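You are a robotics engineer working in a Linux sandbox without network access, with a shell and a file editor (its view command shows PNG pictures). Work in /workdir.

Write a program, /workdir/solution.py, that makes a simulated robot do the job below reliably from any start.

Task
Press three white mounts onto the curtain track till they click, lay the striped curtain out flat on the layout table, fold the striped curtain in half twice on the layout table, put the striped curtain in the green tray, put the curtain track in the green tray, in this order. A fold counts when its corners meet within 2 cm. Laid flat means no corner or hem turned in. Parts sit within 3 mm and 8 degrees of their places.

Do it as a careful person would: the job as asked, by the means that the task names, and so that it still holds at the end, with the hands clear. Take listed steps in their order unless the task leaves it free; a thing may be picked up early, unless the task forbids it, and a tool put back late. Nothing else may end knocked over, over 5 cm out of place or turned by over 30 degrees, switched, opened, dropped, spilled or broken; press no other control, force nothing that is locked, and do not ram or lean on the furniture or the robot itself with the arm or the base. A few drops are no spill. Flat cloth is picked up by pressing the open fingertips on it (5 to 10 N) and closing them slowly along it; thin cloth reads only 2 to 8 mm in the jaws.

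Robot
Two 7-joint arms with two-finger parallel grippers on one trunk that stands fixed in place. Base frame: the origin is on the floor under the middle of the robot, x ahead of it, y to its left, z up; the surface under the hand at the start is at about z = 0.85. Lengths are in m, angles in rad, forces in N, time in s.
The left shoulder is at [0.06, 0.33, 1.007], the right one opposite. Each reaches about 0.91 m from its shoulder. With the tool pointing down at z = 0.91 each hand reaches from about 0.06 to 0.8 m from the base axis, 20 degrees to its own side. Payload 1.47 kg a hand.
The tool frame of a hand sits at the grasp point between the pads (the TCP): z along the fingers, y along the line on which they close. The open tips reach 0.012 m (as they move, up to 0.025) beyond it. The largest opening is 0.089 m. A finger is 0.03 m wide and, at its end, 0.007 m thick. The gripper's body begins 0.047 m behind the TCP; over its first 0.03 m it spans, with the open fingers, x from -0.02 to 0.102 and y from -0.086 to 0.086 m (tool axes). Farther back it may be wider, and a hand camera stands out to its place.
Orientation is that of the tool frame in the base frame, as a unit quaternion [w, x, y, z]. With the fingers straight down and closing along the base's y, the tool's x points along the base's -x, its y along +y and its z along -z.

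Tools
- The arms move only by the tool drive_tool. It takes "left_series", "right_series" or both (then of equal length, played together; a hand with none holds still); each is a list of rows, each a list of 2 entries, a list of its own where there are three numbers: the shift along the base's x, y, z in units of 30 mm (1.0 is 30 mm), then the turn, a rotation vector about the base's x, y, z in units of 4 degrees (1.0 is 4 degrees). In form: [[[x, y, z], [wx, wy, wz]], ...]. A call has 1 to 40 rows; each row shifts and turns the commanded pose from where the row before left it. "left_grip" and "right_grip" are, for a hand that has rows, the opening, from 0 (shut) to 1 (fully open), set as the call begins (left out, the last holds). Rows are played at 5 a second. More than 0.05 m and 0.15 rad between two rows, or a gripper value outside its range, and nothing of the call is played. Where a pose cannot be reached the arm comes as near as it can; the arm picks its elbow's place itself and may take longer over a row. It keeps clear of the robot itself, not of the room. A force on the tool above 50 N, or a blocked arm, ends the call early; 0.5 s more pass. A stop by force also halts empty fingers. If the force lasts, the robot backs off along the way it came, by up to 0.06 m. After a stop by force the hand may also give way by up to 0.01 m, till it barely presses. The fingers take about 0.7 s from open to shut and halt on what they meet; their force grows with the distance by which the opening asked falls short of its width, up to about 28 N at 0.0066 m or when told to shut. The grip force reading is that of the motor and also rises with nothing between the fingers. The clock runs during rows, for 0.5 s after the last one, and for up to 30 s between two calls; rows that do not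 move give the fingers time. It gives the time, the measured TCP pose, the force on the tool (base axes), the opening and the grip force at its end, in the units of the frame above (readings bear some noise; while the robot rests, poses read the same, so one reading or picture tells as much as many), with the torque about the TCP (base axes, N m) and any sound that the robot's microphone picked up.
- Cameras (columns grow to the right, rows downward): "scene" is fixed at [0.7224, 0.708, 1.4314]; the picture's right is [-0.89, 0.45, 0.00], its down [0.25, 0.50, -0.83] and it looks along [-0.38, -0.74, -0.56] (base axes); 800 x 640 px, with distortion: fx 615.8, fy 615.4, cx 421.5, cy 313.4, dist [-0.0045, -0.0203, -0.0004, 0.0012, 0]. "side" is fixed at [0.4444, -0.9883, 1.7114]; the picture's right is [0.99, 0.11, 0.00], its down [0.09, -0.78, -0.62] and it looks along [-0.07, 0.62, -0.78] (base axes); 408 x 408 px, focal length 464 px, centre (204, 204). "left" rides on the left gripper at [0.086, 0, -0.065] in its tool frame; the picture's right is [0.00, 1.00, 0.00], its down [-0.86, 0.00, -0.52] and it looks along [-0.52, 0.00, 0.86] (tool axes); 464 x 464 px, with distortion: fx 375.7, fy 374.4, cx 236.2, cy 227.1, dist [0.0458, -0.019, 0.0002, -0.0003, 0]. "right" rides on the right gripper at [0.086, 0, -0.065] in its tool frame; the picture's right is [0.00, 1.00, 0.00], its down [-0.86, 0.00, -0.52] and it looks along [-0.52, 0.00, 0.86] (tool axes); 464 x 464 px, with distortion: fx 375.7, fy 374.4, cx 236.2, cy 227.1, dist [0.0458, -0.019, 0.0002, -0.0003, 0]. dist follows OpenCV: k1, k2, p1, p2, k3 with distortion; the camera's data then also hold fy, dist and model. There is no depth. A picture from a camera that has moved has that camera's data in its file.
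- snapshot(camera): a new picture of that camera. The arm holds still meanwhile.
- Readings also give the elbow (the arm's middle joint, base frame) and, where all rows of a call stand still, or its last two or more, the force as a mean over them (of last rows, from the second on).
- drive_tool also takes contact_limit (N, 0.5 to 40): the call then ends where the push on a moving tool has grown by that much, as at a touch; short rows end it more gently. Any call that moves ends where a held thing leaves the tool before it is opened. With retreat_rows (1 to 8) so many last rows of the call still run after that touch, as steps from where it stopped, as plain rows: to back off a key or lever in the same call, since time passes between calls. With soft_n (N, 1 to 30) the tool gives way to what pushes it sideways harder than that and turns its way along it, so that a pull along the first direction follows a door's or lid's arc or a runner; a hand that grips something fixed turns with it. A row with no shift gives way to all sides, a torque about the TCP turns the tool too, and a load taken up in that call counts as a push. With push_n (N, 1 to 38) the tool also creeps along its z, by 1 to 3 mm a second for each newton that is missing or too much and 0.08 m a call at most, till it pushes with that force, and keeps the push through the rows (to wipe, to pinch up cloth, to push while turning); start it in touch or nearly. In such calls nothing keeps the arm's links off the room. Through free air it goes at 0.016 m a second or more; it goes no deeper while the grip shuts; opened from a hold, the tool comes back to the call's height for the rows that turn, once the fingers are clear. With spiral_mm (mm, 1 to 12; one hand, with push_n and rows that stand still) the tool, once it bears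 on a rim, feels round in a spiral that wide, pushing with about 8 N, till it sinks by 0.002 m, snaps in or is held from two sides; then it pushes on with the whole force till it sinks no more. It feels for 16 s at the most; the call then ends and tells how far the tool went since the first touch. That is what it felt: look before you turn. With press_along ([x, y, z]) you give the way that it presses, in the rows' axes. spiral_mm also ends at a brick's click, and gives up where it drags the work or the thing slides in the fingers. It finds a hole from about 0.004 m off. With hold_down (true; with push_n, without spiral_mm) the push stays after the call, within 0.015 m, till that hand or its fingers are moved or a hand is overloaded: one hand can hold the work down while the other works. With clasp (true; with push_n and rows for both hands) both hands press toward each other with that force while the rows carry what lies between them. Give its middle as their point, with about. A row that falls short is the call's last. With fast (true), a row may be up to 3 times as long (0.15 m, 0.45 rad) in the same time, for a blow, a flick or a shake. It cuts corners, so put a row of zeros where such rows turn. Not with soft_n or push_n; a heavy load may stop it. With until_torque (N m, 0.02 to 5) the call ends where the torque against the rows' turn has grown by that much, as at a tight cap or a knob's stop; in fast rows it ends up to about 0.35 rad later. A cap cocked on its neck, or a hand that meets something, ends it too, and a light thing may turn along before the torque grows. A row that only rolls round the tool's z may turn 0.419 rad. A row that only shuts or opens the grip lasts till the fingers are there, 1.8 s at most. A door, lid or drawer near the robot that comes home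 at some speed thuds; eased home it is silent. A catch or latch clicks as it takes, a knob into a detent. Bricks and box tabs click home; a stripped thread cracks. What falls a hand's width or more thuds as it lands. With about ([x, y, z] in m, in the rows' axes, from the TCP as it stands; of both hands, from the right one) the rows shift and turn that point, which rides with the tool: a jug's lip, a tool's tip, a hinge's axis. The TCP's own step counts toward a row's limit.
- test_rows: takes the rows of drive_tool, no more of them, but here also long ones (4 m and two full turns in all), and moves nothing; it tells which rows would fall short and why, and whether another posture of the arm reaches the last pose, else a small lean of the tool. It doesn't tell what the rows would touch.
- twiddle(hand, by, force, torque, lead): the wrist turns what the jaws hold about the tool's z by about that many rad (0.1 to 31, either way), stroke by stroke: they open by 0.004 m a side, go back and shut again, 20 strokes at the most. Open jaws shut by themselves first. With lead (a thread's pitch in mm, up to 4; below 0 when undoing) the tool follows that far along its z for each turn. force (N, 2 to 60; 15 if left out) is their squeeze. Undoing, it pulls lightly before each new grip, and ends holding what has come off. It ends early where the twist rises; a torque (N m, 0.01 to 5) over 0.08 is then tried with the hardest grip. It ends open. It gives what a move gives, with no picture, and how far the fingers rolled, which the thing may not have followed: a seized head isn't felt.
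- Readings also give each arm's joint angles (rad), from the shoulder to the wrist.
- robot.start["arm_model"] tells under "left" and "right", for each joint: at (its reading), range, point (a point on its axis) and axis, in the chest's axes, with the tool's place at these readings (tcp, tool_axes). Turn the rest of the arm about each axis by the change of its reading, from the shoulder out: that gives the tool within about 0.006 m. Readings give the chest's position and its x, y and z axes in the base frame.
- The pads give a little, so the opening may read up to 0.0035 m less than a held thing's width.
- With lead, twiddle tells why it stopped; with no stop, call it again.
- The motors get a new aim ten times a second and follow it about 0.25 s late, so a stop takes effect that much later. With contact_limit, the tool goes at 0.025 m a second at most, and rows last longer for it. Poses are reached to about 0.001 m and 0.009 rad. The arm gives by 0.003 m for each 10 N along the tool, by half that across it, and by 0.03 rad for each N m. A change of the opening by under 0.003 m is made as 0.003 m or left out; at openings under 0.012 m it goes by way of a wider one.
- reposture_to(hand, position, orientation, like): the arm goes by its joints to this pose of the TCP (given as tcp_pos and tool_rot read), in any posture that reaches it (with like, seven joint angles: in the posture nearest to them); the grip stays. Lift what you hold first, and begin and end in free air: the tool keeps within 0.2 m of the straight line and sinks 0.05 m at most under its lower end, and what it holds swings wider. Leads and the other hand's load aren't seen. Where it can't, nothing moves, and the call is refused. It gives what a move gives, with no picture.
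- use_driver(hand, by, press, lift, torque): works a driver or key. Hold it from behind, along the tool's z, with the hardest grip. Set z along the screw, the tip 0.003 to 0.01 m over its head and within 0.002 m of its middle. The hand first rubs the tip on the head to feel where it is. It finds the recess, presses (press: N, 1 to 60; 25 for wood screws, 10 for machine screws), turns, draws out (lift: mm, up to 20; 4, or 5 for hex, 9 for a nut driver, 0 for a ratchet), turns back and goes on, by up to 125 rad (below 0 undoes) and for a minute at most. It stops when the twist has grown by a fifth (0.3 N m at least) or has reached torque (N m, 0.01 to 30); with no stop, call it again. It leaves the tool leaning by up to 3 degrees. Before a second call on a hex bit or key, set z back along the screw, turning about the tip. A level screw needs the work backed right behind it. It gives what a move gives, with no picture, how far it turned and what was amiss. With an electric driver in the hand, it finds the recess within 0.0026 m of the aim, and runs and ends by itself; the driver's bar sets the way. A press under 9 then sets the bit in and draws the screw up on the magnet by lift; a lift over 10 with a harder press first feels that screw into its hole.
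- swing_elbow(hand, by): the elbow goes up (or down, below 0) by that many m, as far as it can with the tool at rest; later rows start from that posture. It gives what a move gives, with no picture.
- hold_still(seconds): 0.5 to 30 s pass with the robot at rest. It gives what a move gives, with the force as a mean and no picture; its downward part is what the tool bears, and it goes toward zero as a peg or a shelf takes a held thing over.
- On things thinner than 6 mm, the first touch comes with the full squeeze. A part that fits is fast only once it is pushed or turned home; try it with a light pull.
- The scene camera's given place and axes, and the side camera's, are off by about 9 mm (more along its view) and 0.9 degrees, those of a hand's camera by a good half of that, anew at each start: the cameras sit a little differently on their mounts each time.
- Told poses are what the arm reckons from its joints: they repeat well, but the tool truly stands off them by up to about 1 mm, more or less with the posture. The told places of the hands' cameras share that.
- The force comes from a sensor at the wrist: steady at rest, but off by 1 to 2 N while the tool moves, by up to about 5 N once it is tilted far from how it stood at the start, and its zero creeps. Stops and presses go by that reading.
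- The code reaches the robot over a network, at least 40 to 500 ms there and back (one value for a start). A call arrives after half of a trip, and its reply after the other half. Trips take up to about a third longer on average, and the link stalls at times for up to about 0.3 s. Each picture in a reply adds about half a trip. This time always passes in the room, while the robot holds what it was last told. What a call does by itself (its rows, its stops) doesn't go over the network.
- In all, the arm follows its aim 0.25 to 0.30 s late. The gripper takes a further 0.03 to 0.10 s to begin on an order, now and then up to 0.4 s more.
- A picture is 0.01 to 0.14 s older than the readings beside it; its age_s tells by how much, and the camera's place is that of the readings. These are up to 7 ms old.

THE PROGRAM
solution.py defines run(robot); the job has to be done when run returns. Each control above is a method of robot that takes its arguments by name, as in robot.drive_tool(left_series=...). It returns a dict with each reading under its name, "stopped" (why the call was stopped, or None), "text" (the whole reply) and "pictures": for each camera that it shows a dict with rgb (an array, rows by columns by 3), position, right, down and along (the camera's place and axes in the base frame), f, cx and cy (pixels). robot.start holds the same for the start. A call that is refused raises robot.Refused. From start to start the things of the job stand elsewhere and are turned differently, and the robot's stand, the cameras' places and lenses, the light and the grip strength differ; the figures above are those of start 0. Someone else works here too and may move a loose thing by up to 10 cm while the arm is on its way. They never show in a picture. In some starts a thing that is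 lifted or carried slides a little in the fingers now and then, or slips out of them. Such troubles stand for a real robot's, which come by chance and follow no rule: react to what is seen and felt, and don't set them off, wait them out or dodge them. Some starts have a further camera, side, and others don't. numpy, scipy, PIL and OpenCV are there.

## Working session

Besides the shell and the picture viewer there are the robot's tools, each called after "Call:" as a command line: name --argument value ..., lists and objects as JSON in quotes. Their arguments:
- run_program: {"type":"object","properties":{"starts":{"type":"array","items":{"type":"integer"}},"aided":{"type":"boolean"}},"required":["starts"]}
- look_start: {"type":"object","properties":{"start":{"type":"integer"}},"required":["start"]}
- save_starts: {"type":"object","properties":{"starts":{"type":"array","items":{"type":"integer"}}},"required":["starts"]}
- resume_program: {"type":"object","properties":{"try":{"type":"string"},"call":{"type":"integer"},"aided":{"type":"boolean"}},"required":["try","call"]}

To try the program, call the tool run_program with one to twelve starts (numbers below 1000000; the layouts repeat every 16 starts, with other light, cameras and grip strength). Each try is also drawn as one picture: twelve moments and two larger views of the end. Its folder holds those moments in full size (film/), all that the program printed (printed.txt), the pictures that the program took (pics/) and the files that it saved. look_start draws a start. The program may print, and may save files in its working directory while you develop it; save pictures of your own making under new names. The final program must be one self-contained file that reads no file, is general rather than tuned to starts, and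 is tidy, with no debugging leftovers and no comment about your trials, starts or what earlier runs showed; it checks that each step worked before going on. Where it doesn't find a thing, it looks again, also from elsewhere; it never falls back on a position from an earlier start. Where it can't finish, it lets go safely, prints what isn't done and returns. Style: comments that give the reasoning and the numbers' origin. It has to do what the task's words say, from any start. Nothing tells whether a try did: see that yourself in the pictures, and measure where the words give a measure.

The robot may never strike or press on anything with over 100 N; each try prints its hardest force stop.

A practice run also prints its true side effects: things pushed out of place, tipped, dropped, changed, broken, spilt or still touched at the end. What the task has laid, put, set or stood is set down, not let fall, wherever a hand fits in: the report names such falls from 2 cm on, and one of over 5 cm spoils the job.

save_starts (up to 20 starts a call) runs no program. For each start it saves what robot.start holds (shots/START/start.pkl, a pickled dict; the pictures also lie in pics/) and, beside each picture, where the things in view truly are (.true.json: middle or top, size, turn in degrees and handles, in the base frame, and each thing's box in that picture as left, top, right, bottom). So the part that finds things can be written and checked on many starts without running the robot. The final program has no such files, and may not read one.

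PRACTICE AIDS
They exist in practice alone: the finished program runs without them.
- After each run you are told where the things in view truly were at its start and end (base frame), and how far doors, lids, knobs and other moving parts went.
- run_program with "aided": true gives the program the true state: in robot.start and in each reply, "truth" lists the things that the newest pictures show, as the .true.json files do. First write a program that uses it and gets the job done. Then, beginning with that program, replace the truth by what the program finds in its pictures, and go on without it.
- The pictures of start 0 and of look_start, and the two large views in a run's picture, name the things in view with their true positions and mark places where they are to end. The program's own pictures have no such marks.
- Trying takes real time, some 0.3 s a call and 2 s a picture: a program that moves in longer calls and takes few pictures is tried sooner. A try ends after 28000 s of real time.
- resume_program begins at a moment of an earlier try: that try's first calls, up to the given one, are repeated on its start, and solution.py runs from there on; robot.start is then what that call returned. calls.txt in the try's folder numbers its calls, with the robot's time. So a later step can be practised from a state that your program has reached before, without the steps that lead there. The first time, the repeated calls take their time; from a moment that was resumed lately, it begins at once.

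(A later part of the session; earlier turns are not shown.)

Call:
run_program --starts '[56,58,61,62,63,65,66,36,40,45,46,49]' --aided true

```text
start 56: the program ran to its end; ended at 254 s after 146 calls; force stops 0; side effects: kit mount1 is still touched; kit mount2 is still touched; picture: runs/076_start56/film.png
truly, at the start (base frame, m): curtain track middle [0.549, 0.208, 0.86], turned -5.0 degrees; track mount middle [0.752, 0.315, 0.861], turned 127.0 degrees; track mount middle [0.633, 0.29, 0.861], turned -108.0 degrees; track mount middle [0.592, 0.111, 0.861], turned -16.0 degrees; striped curtain middle [0.42, 0.405, 0.865], its own corners [[0.398, 0.516, 0.851], [0.312, 0.409, 0.858], [0.529, 0.345, 0.851], [0.506, 0.499, 0.851]], 29% lying open; layout table top [0.49, 0.0, 0.85], turned -90.0 degrees; green tray top [0.435, -0.38, 0.854], turned -90.0 degrees
truly, at the end (base frame, m): curtain track middle [0.7, -0.409, 0.86], turned -90.0 degrees; track mount middle [0.752, 0.315, 0.861], turned 127.0 degrees; track mount middle [0.137, 0.136, 0.751], turned 124.0 degrees; track mount middle [0.142, 0.1, 0.751], turned -32.0 degrees; striped curtain middle [0.434, -0.416, 0.857], its own corners [[0.33, -0.337, 0.857], [0.336, -0.346, 0.867], [0.331, -0.345, 0.855], [0.338, -0.334, 0.855]], 26% lying open; layout table top [0.49, 0.0, 0.85], turned -90.0 degrees; green tray top [0.435, -0.38, 0.854], turned -90.0 degrees; kit tray middle [0.435, -0.38, 0.867], turned -90.0 degrees; lining carpet piece middle [0.502, -0.682, 0.851], its own corners [[0.38, -0.557, 0.854], [0.375, -0.795, 0.851], [0.616, -0.802, 0.852], [0.621, -0.563, 0.851]], 100% lying open; van curtain middle [0.43, 0.749, 0.851], its own corners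 [[0.267, 0.959, 0.851], [0.267, 0.555, 0.851], [0.585, 0.547, 0.851], [0.584, 0.949, 0.851]], 100% lying open
t76; 0.028 0.141 0.046 0.058 dluF1 [13, 6] ; F2 14 [[5,-5],[-4,-8],[5,1]]; t228; tray 17 [[6,-9],[1,-8],[8,3]]; t254

start 58: the program ran to its end; ended at 206 s after 198 calls; force stops 1, the hardest at 56 N; side effects: none; picture: runs/076_start58/film.png
truly, at the start (base frame, m): curtain track middle [0.658, -0.145, 0.86], turned -166.0 degrees; track mount middle [0.698, 0.057, 0.861], turned -150.0 degrees; track mount middle [0.616, 0.248, 0.861], turned 143.0 degrees; track mount middle [0.574, -0.012, 0.861], turned -86.0 degrees; striped curtain middle [0.457, 0.256, 0.868], its own corners [[0.441, 0.374, 0.851], [0.349, 0.249, 0.851], [0.572, 0.192, 0.851], [0.522, 0.348, 0.851]], 26% lying open; layout table top [0.54, -0.1, 0.85], turned -90.0 degrees; green tray top [0.485, -0.48, 0.854], turned -90.0 degrees
truly, at the end (base frame, m): curtain track middle [0.741, -0.409, 0.86], turned -90.0 degrees; track mount middle [0.673, 0.058, 0.861], turned -163.0 degrees; track mount middle [0.616, 0.248, 0.861], turned 143.0 degrees; track mount middle [0.574, -0.012, 0.861], turned -86.0 degrees; striped curtain middle [0.457, 0.256, 0.868], its own corners [[0.441, 0.374, 0.851], [0.349, 0.249, 0.851], [0.572, 0.192, 0.851], [0.522, 0.348, 0.851]], 26% lying open; layout table top [0.54, -0.1, 0.85], turned -90.0 degrees; green tray top [0.485, -0.48, 0.854], turned -90.0 degrees; kit tray middle [0.485, -0.48, 0.867], turned -90.0 degrees; fabric swatch middle [0.95, 0.202, 0.852], its own corners [[0.85, 0.251, 0.851], [0.851, 0.251, 0.854], [1.05, 0.246, 0.853], [1.049, 0.248, 0.851]], 52% lying open
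t79; 0.04 0.144 0.046 0.058 ddddddddddddddNot done it does not lie flat

start 61: the program ran to its end; ended at 232 s after 141 calls; force stops 0; side effects: none; picture: runs/076_start61/film.png
truly, at the start (base frame, m): curtain track middle [0.63, -0.111, 0.86], turned 27.0 degrees; track mount middle [0.654, 0.393, 0.861], turned -122.0 degrees; track mount middle [0.686, 0.185, 0.861], turned 41.0 degrees; track mount middle [0.76, 0.304, 0.861], turned -19.0 degrees; striped curtain middle [0.378, 0.294, 0.868], its own corners [[0.379, 0.395, 0.851], [0.265, 0.29, 0.851], [0.478, 0.177, 0.851], [0.447, 0.368, 0.851]], 25% lying open; layout table top [0.49, -0.1, 0.85], turned -90.0 degrees; green tray top [0.435, -0.48, 0.854], turned -90.0 degrees
truly, at the end (base frame, m): curtain track middle [0.7, -0.41, 0.86], turned 90.0 degrees; track mount middle [0.654, 0.393, 0.861], turned -122.0 degrees; track mount middle [0.646, 0.234, 0.861], turned 39.0 degrees; track mount middle [0.76, 0.304, 0.861], turned -19.0 degrees; striped curtain middle [0.434, -0.523, 0.857], its own corners [[0.334, -0.443, 0.856], [0.334, -0.453, 0.857], [0.331, -0.448, 0.855], [0.336, -0.444, 0.855]], 26% lying open; layout table top [0.49, -0.1, 0.85], turned -90.0 degrees; green tray top [0.435, -0.48, 0.854], turned -90.0 degrees; kit tray middle [0.435, -0.48, 0.867], turned -90.0 degrees; lining carpet piece middle [0.502, -0.782, 0.851], its own corners [[0.38, -0.657, 0.854], [0.375, -0.895, 0.851], [0.616, -0.902, 0.852], [0.621, -0.663, 0.851]], 100% lying open; van curtain middle [0.43, 0.649, 0.851], its own corners [[0.267, 0.859, 0.851], [0.267, 0.455, 0.851], [0.585, 0.447, 0.851], [0.584, 0.849, 0.851]], 100% lying open
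t60; 0.028 0.141 0.05 0.058 dluF1 [5, 2] ; F2 8 [[2,0],[-5,-4],[1,1]]; t206; tray 10 [[0,-10],[-3,-5],[2,-1]]; t231

start 62: the program ran to its end; ended at 301 s after 167 calls; force stops 0; side effects: none; picture: runs/076_start62/film.png
truly, at the start (base frame, m): curtain track middle [0.514, 0.087, 0.86], turned 142.0 degrees; track mount middle [0.774, 0.117, 0.861], turned -28.0 degrees; track mount middle [0.689, 0.384, 0.861], turned 57.0 degrees; track mount middle [0.637, -0.196, 0.861], turned -41.0 degrees; striped curtain middle [0.47, 0.355, 0.865], its own corners [[0.448, 0.466, 0.851], [0.362, 0.359, 0.858], [0.579, 0.295, 0.851], [0.556, 0.449, 0.851]], 29% lying open; layout table top [0.54, -0.05, 0.85], turned -90.0 degrees; green tray top [0.485, -0.43, 0.854], turned -90.0 degrees
truly, at the end (base frame, m): curtain track middle [0.741, -0.41, 0.86], turned 91.0 degrees; track mount middle [0.193, 0.099, 0.057], turned -12.0 degrees; track mount middle [0.689, 0.384, 0.861], turned 57.0 degrees; track mount middle [0.193, -0.097, 0.057], turned -41.0 degrees; striped curtain middle [0.434, -0.063, 0.853], its own corners [[0.344, 0.026, 0.852], [0.344, 0.025, 0.855], [0.325, 0.002, 0.853], [0.329, 0.003, 0.853]], 26% lying open; layout table top [0.54, -0.05, 0.85], turned -90.0 degrees; green tray top [0.485, -0.43, 0.854], turned -90.0 degrees; kit tray middle [0.485, -0.43, 0.867], turned -90.0 degrees; van curtain middle [0.48, 0.699, 0.851], its own corners [[0.317, 0.909, 0.851], [0.317, 0.505, 0.851], [0.635, 0.497, 0.851], [0.634, 0.899, 0.851]], 100% lying open
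t99; 0.04 0.141 0.046 0.058 dluF1 [7, 6] ; uF2 30 [[0,-1],[-19,-24],[-15,-23]]; t293; late

start 63: the program ran to its end; ended at 303 s after 181 calls; force stops 0; side effects: kit mount0 is still touched; kit mount1 is still touched; kit mount2 is still touched; kit curtain is still touched; picture: runs/076_start63/film.png
truly, at the start (base frame, m): curtain track middle [0.63, 0.068, 0.86], turned -92.0 degrees; track mount middle [0.695, 0.218, 0.861], turned -51.0 degrees; track mount middle [0.566, 0.225, 0.861], turned 143.0 degrees; track mount middle [0.678, -0.032, 0.861], turned 105.0 degrees; striped curtain middle [0.42, 0.405, 0.865], its own corners [[0.398, 0.516, 0.851], [0.312, 0.409, 0.858], [0.529, 0.345, 0.851], [0.506, 0.499, 0.851]], 29% lying open; layout table top [0.49, 0.0, 0.85], turned -90.0 degrees; green tray top [0.435, -0.38, 0.854], turned -90.0 degrees; kit tray middle [0.435, -0.38, 0.867], turned -90.0 degrees; lining carpet piece middle [0.502, -0.682, 0.851], its own corners [[0.38, -0.557, 0.854], [0.375, -0.795, 0.851], [0.616, -0.802, 0.852], [0.621, -0.563, 0.851]], 100% lying open
truly, at the end (base frame, m): curtain track middle [0.7, -0.412, 0.86], turned -90.0 degrees; track mount middle [0.137, 0.085, 0.751], turned -18.0 degrees; track mount middle [0.13, 0.063, 0.751], turned 162.0 degrees; track mount middle [0.141, -0.099, 0.751], turned 119.0 degrees; striped curtain middle [0.435, -0.382, 0.89], its own corners [[0.336, -0.302, 0.857], [0.337, -0.335, 0.864], [0.334, -0.341, 0.855], [0.351, -0.313, 0.855]], 20% lying open; layout table top [0.49, 0.0, 0.85], turned -90.0 degrees; green tray top [0.435, -0.38, 0.854], turned -90.0 degrees; kit tray middle [0.435, -0.38, 0.867], turned -90.0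 degrees; lining carpet piece middle [0.502, -0.682, 0.851], its own corners [[0.38, -0.557, 0.854], [0.375, -0.795, 0.851], [0.616, -0.802, 0.852], [0.621, -0.563, 0.851]], 100% lying open; van curtain middle [0.43, 0.749, 0.851], its own corners [[0.267, 0.959, 0.851], [0.267, 0.555, 0.851], [0.585, 0.547, 0.851], [0.584, 0.949, 0.851]], 100% lying open
t81; 0.028 0.144 0.046 0.058 dluF1 [9, 8] ; uuF2 21 [[2,-5],[2,-19],[17,-3]]; t281; late

start 65: the program ran to its end; ended at 263 s after 145 calls; force stops 0; side effects: kit mount2 on the floor; kit mount0 is still touched; picture: runs/076_start65/film.png
truly, at the start (base frame, m): curtain track middle [0.598, 0.0, 0.86], turned -118.0 degrees; track mount middle [0.696, 0.197, 0.861], turned -83.0 degrees; track mount middle [0.638, 0.317, 0.861], turned 95.0 degrees; track mount middle [0.628, 0.263, 0.861], turned -121.0 degrees; striped curtain middle [0.42, 0.329, 0.865], its own corners [[0.405, 0.436, 0.851], [0.309, 0.327, 0.851], [0.538, 0.25, 0.851], [0.475, 0.412, 0.854]], 27% lying open; layout table top [0.49, -0.05, 0.85], turned -90.0 degrees; green tray top [0.435, -0.43, 0.854], turned -90.0 degrees
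truly, at the end (base frame, m): curtain track middle [0.701, -0.41, 0.86], turned -90.0 degrees; track mount middle [0.145, 0.113, 0.751], turned -74.0 degrees; track mount middle [0.631, 0.307, 0.861], turned 153.0 degrees; track mount middle [0.525, 1.444, 0.011], turned 130.0 degrees; striped curtain middle [0.441, -0.456, 0.859], its own corners [[0.386, -0.335, 0.856], [0.385, -0.362, 0.857], [0.35, -0.367, 0.855], [0.357, -0.356, 0.857]], 27% lying open; layout table top [0.49, -0.05, 0.85], turned -90.0 degrees; green tray top [0.435, -0.43, 0.854], turned -90.0 degrees; kit tray middle [0.435, -0.43, 0.867], turned -90.0 degrees; lining carpet piece middle [0.502, -0.732, 0.851], its own corners [[0.38, -0.607, 0.854], [0.375, -0.845, 0.851], [0.616, -0.852, 0.852], [0.621, -0.613, 0.851]], 100% lying open; van curtain middle [0.43, 0.699, 0.851], its own corners [[0.267, 0.909, 0.851], [0.267, 0.505, 0.851], [0.585, 0.497, 0.851], [0.584, 0.899, 0.851]], 100% lying open
t77; 0.04 0.141 0.05 0.058 dluF1 [5, 9] ; F2 38 [[-11,-11],[-28,-27],[-22,-24]]; t235; tray 48 [[-1,-27],[-36,-32],[-29,-21]]; t262

start 66: the program ran to its end; ended at 260 s after 163 calls; force stops 0; side effects: kit mount0 is still touched; kit mount1 is still touched; picture: runs/076_start66/film.png
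truly, at the start (base frame, m): curtain track middle [0.623, -0.159, 0.86], turned 87.0 degrees; track mount middle [0.613, 0.039, 0.861], turned 8.0 degrees; track mount middle [0.697, -0.12, 0.861], turned -12.0 degrees; track mount middle [0.51, 0.138, 0.861], turned -68.0 degrees; striped curtain middle [0.315, 0.329, 0.869], its own corners [[0.294, 0.44, 0.851], [0.204, 0.316, 0.852], [0.415, 0.228, 0.851], [0.408, 0.413, 0.851]], 24% lying open; layout table top [0.44, -0.05, 0.85], turned -90.0 degrees; green tray top [0.385, -0.43, 0.854], turned -90.0 degrees; kit tray middle [0.385, -0.43, 0.867], turned -90.0 degrees
truly, at the end (base frame, m): curtain track middle [0.64, -0.408, 0.86], turned 90.0 degrees; track mount middle [0.121, 0.102, 0.751], turned 24.0 degrees; track mount middle [0.123, -0.099, 0.751], turned -22.0 degrees; track mount middle [0.121, 0.1, 0.773], turned -51.0 degrees; striped curtain middle [0.381, -0.468, 0.858], its own corners [[0.313, -0.386, 0.865], [0.292, -0.379, 0.863], [0.29, -0.383, 0.86], [0.295, -0.377, 0.86]], 25% lying open; layout table top [0.44, -0.05, 0.85], turned -90.0 degrees; green tray top [0.385, -0.43, 0.854], turned -90.0 degrees; kit tray middle [0.385, -0.43, 0.867], turned -90.0 degrees; lining carpet piece middle [0.452, -0.732, 0.851], its own corners [[0.33, -0.607, 0.854], [0.325, -0.845, 0.851], [0.566, -0.852, 0.852], [0.571, -0.613, 0.851]], 100% lying open; van curtain middle [0.38, 0.699, 0.851], its own corners [[0.217, 0.909, 0.851], [0.217, 0.505, 0.851], [0.535, 0.497, 0.851], [0.534, 0.899, 0.851]], 100% lying open
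t82; 0.028 0.141 0.046 0.047 dluF1 [23, 2] ; F2 25 [[-21,3],[-25,-1],[-19,8]]; t235; tray 23 [[-21,7],[-23,3],[-18,9]]; t260

start 36: the program ran to its end; ended at 302 s after 163 calls; force stops 0; side effects: kit mount0 on the floor; kit mount1 is still touched; picture: runs/076_start36/film.png
truly, at the start (base frame, m): curtain track middle [0.606, -0.048, 0.86], turned 77.0 degrees; track mount middle [0.706, 0.279, 0.861], turned 180.0 degrees; track mount middle [0.688, 0.232, 0.861], turned -23.0 degrees; track mount middle [0.594, 0.386, 0.861], turned -6.0 degrees; striped curtain middle [0.42, 0.305, 0.865], its own corners [[0.398, 0.416, 0.851], [0.312, 0.309, 0.858], [0.529, 0.245, 0.851], [0.506, 0.399, 0.851]], 29% lying open; layout table top [0.49, -0.1, 0.85], turned -90.0 degrees; green tray top [0.435, -0.48, 0.854], turned -90.0 degrees
truly, at the end (base frame, m): curtain track middle [0.7, -0.411, 0.86], turned 90.0 degrees; track mount middle [0.282, 0.196, 0.011], turned -1.0 degrees; track mount middle [0.148, 0.116, 0.751], turned -28.0 degrees; track mount middle [0.594, 0.386, 0.861], turned -6.0 degrees; striped curtain middle [0.373, 0.015, 0.853], its own corners [[0.28, 0.179, 0.851], [0.275, 0.168, 0.855], [0.282, -0.15, 0.855], [0.283, -0.149, 0.851]], 48% lying open; layout table top [0.49, -0.1, 0.85], turned -90.0 degrees; green tray top [0.435, -0.48, 0.854], turned -90.0 degrees; kit tray middle [0.435, -0.48, 0.867], turned -90.0 degrees; lining carpet piece middle [0.502, -0.782, 0.851], its own corners [[0.38, -0.657, 0.854], [0.375, -0.895, 0.851], [0.616, -0.902, 0.852], [0.621, -0.663, 0.851]], 100% lying open
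t80; 0.04 0.144 0.046 0.047 dluF1 [5, 3] ; uuulate

start 40: the program ran to its end; ended at 286 s after 177 calls; force stops 0; side effects: kit mount2 is still touched; picture: runs/076_start40/film.png
truly, at the start (base frame, m): curtain track middle [0.549, 0.208, 0.86], turned -5.0 degrees; track mount middle [0.752, 0.315, 0.861], turned 127.0 degrees; track mount middle [0.633, 0.29, 0.861], turned -108.0 degrees; track mount middle [0.592, 0.111, 0.861], turned -16.0 degrees; striped curtain middle [0.42, 0.405, 0.865], its own corners [[0.398, 0.516, 0.851], [0.312, 0.409, 0.858], [0.529, 0.345, 0.851], [0.506, 0.499, 0.851]], 29% lying open; layout table top [0.49, 0.0, 0.85], turned -90.0 degrees; green tray top [0.435, -0.38, 0.854], turned -90.0 degrees; van curtain middle [0.43, 0.749, 0.851], its own corners [[0.267, 0.959, 0.851], [0.267, 0.555, 0.851], [0.585, 0.547, 0.851], [0.584, 0.949, 0.851]], 100% lying open; kit tray middle [0.435, -0.38, 0.867], turned -90.0 degrees
truly, at the end (base frame, m): curtain track middle [0.701, -0.411, 0.86], turned -90.0 degrees; track mount middle [0.752, 0.315, 0.861], turned 127.0 degrees; track mount middle [0.142, 0.099, 0.773], turned -101.0 degrees; track mount middle [0.141, 0.099, 0.751], turned -18.0 degrees; striped curtain middle [0.435, -0.4, 0.858], its own corners [[0.344, -0.308, 0.86], [0.336, -0.338, 0.862], [0.318, -0.353, 0.855], [0.323, -0.34, 0.856]], 27% lying open; layout table top [0.49, 0.0, 0.85], turned -90.0 degrees; green tray top [0.435, -0.38, 0.854], turned -90.0 degrees; kit tray middle [0.435, -0.38, 0.867], turned -90.0 degrees; lining carpet piece middle [0.502, -0.682, 0.851], its own corners [[0.38, -0.557, 0.854], [0.375, -0.795, 0.851], [0.616, -0.802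, 0.852], [0.621, -0.563, 0.851]], 100% lying open; van curtain middle [0.43, 0.749, 0.851], its own corners [[0.267, 0.959, 0.851], [0.267, 0.555, 0.851], [0.585, 0.547, 0.851], [0.584, 0.949, 0.851]], 100% lying open
t93; 0.028 0.141 0.05 0.047 dluF1 [8, 4] ; uF2 51 [[-5,-13],[-34,-38],[-25,-30]]; t262; tray 52 [[-8,-30],[-26,-45],[-21,-32]]; t286

start 45: the program ran to its end; ended at 269 s after 159 calls; force stops 0; side effects: kit mount1 is still touched; picture: runs/076_start45/film.png
truly, at the start (base frame, m): curtain track middle [0.63, -0.111, 0.86], turned 27.0 degrees; track mount middle [0.654, 0.393, 0.861], turned -122.0 degrees; track mount middle [0.686, 0.185, 0.861], turned 41.0 degrees; track mount middle [0.76, 0.304, 0.861], turned -19.0 degrees; striped curtain middle [0.378, 0.294, 0.868], its own corners [[0.379, 0.395, 0.851], [0.265, 0.29, 0.851], [0.478, 0.177, 0.851], [0.447, 0.368, 0.851]], 25% lying open; layout table top [0.49, -0.1, 0.85], turned -90.0 degrees; green tray top [0.435, -0.48, 0.854], turned -90.0 degrees
truly, at the end (base frame, m): curtain track middle [0.701, -0.409, 0.86], turned -90.0 degrees; track mount middle [0.654, 0.393, 0.861], turned -122.0 degrees; track mount middle [0.102, 0.118, 0.751], turned 90.0 degrees; track mount middle [0.76, 0.304, 0.861], turned -19.0 degrees; striped curtain middle [0.439, -0.527, 0.857], its own corners [[0.348, -0.437, 0.858], [0.346, -0.449, 0.857], [0.343, -0.444, 0.855], [0.348, -0.435, 0.855]], 25% lying open; layout table top [0.49, -0.1, 0.85], turned -90.0 degrees; green tray top [0.435, -0.48, 0.854], turned -90.0 degrees; kit tray middle [0.435, -0.48, 0.867], turned -90.0 degrees; lining carpet piece middle [0.502, -0.782, 0.851], its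 own corners [[0.38, -0.657, 0.854], [0.375, -0.895, 0.851], [0.616, -0.902, 0.852], [0.621, -0.663, 0.851]], 100% lying open; van curtain middle [0.43, 0.649, 0.851], its own corners [[0.267, 0.859, 0.851], [0.267, 0.455, 0.851], [0.585, 0.447, 0.851], [0.584, 0.849, 0.851]], 100% lying open
t88; 0.04 0.141 0.046 0.047 dluF1 [5, 1] ; F2 10 [[-2,-4],[-4,-7],[0,3]]; t242; tray 14 [[-2,-12],[-5,-7],[0,2]]; t268

start 46: the program ran to its end; ended at 301 s after 203 calls; force stops 0; side effects: kit mount0 on the floor; picture: runs/076_start46/film.png
truly, at the start (base frame, m): curtain track middle [0.514, 0.087, 0.86], turned 142.0 degrees; track mount middle [0.774, 0.117, 0.861], turned -28.0 degrees; track mount middle [0.689, 0.384, 0.861], turned 57.0 degrees; track mount middle [0.637, -0.196, 0.861], turned -41.0 degrees; striped curtain middle [0.47, 0.355, 0.865], its own corners [[0.448, 0.466, 0.851], [0.362, 0.359, 0.858], [0.579, 0.295, 0.851], [0.556, 0.449, 0.851]], 29% lying open; layout table top [0.54, -0.05, 0.85], turned -90.0 degrees; green tray top [0.485, -0.43, 0.854], turned -90.0 degrees; kit tray middle [0.485, -0.43, 0.867], turned -90.0 degrees
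truly, at the end (base frame, m): curtain track middle [0.741, -0.41, 0.86], turned 90.0 degrees; track mount middle [-0.28, 0.32, 0.011], turned -165.0 degrees; track mount middle [0.689, 0.384, 0.861], turned 57.0 degrees; track mount middle [0.19, -0.099, 0.057], turned -41.0 degrees; striped curtain middle [0.424, 0.013, 0.852], its own corners [[0.336, 0.179, 0.858], [0.332, 0.172, 0.859], [0.322, -0.147, 0.856], [0.325, -0.148, 0.851]], 48% lying open; layout table top [0.54, -0.05, 0.85], turned -90.0 degrees; green tray top [0.485, -0.43, 0.854], turned -90.0 degrees; kit tray middle [0.485, -0.43, 0.867], turned -90.0 degrees
t67; 0.028 0.144 0.046 0.047 dluF1 [4, 4] ; uuuuuF2 [8, 5] ; llate

start 49: the program ran to its end; ended at 301 s after 146 calls; force stops 0; side effects: kit mount0 on the floor; picture: runs/076_start49/film.png
truly, at the start (base frame, m): curtain track middle [0.598, 0.0, 0.86], turned -118.0 degrees; track mount middle [0.696, 0.197, 0.861], turned -83.0 degrees; track mount middle [0.638, 0.317, 0.861], turned 95.0 degrees; track mount middle [0.628, 0.263, 0.861], turned -121.0 degrees; striped curtain middle [0.42, 0.329, 0.865], its own corners [[0.405, 0.436, 0.851], [0.309, 0.327, 0.851], [0.538, 0.25, 0.851], [0.475, 0.412, 0.854]], 27% lying open; layout table top [0.49, -0.05, 0.85], turned -90.0 degrees; green tray top [0.435, -0.43, 0.854], turned -90.0 degrees
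truly, at the end (base frame, m): curtain track middle [0.7, -0.41, 0.86], turned -90.0 degrees; track mount middle [0.751, 0.162, 0.011], turned -115.0 degrees; track mount middle [0.634, 0.302, 0.861], turned 130.0 degrees; track mount middle [0.554, 0.588, 0.171], turned 64.0 degrees; striped curtain middle [0.439, -0.467, 0.858], its own corners [[0.342, -0.391, 0.856], [0.346, -0.394, 0.857], [0.335, -0.396, 0.855], [0.342, -0.389, 0.855]], 24% lying open; layout table top [0.49, -0.05, 0.85], turned -90.0 degrees; green tray top [0.435, -0.43, 0.854], turned -90.0 degrees; kit tray middle [0.435, -0.43, 0.867], turned -90.0 degrees; lining carpet piece middle [0.502, -0.732, 0.851], its own corners [[0.38, -0.607, 0.854], [0.375, -0.845, 0.851], [0.616, -0.852, 0.852], [0.621, -0.613, 0.851]], 100% lying open; van curtain middle [0.43, 0.699, 0.851], its own corners [[0.267, 0.909, 0.851], [0.267, 0.505, 0.851], [0.585, 0.497, 0.851], [0.584, 0.899, 0.851]], 100% lying open
t91; 0.04 0.141 0.05 0.047 dluF1 [2, 7] ; F2 12 [[-3,-6],[-8,-8],[0,1]]; t269; tray 11 [[4,-3],[-7,-5],[0,2]]; t300
```

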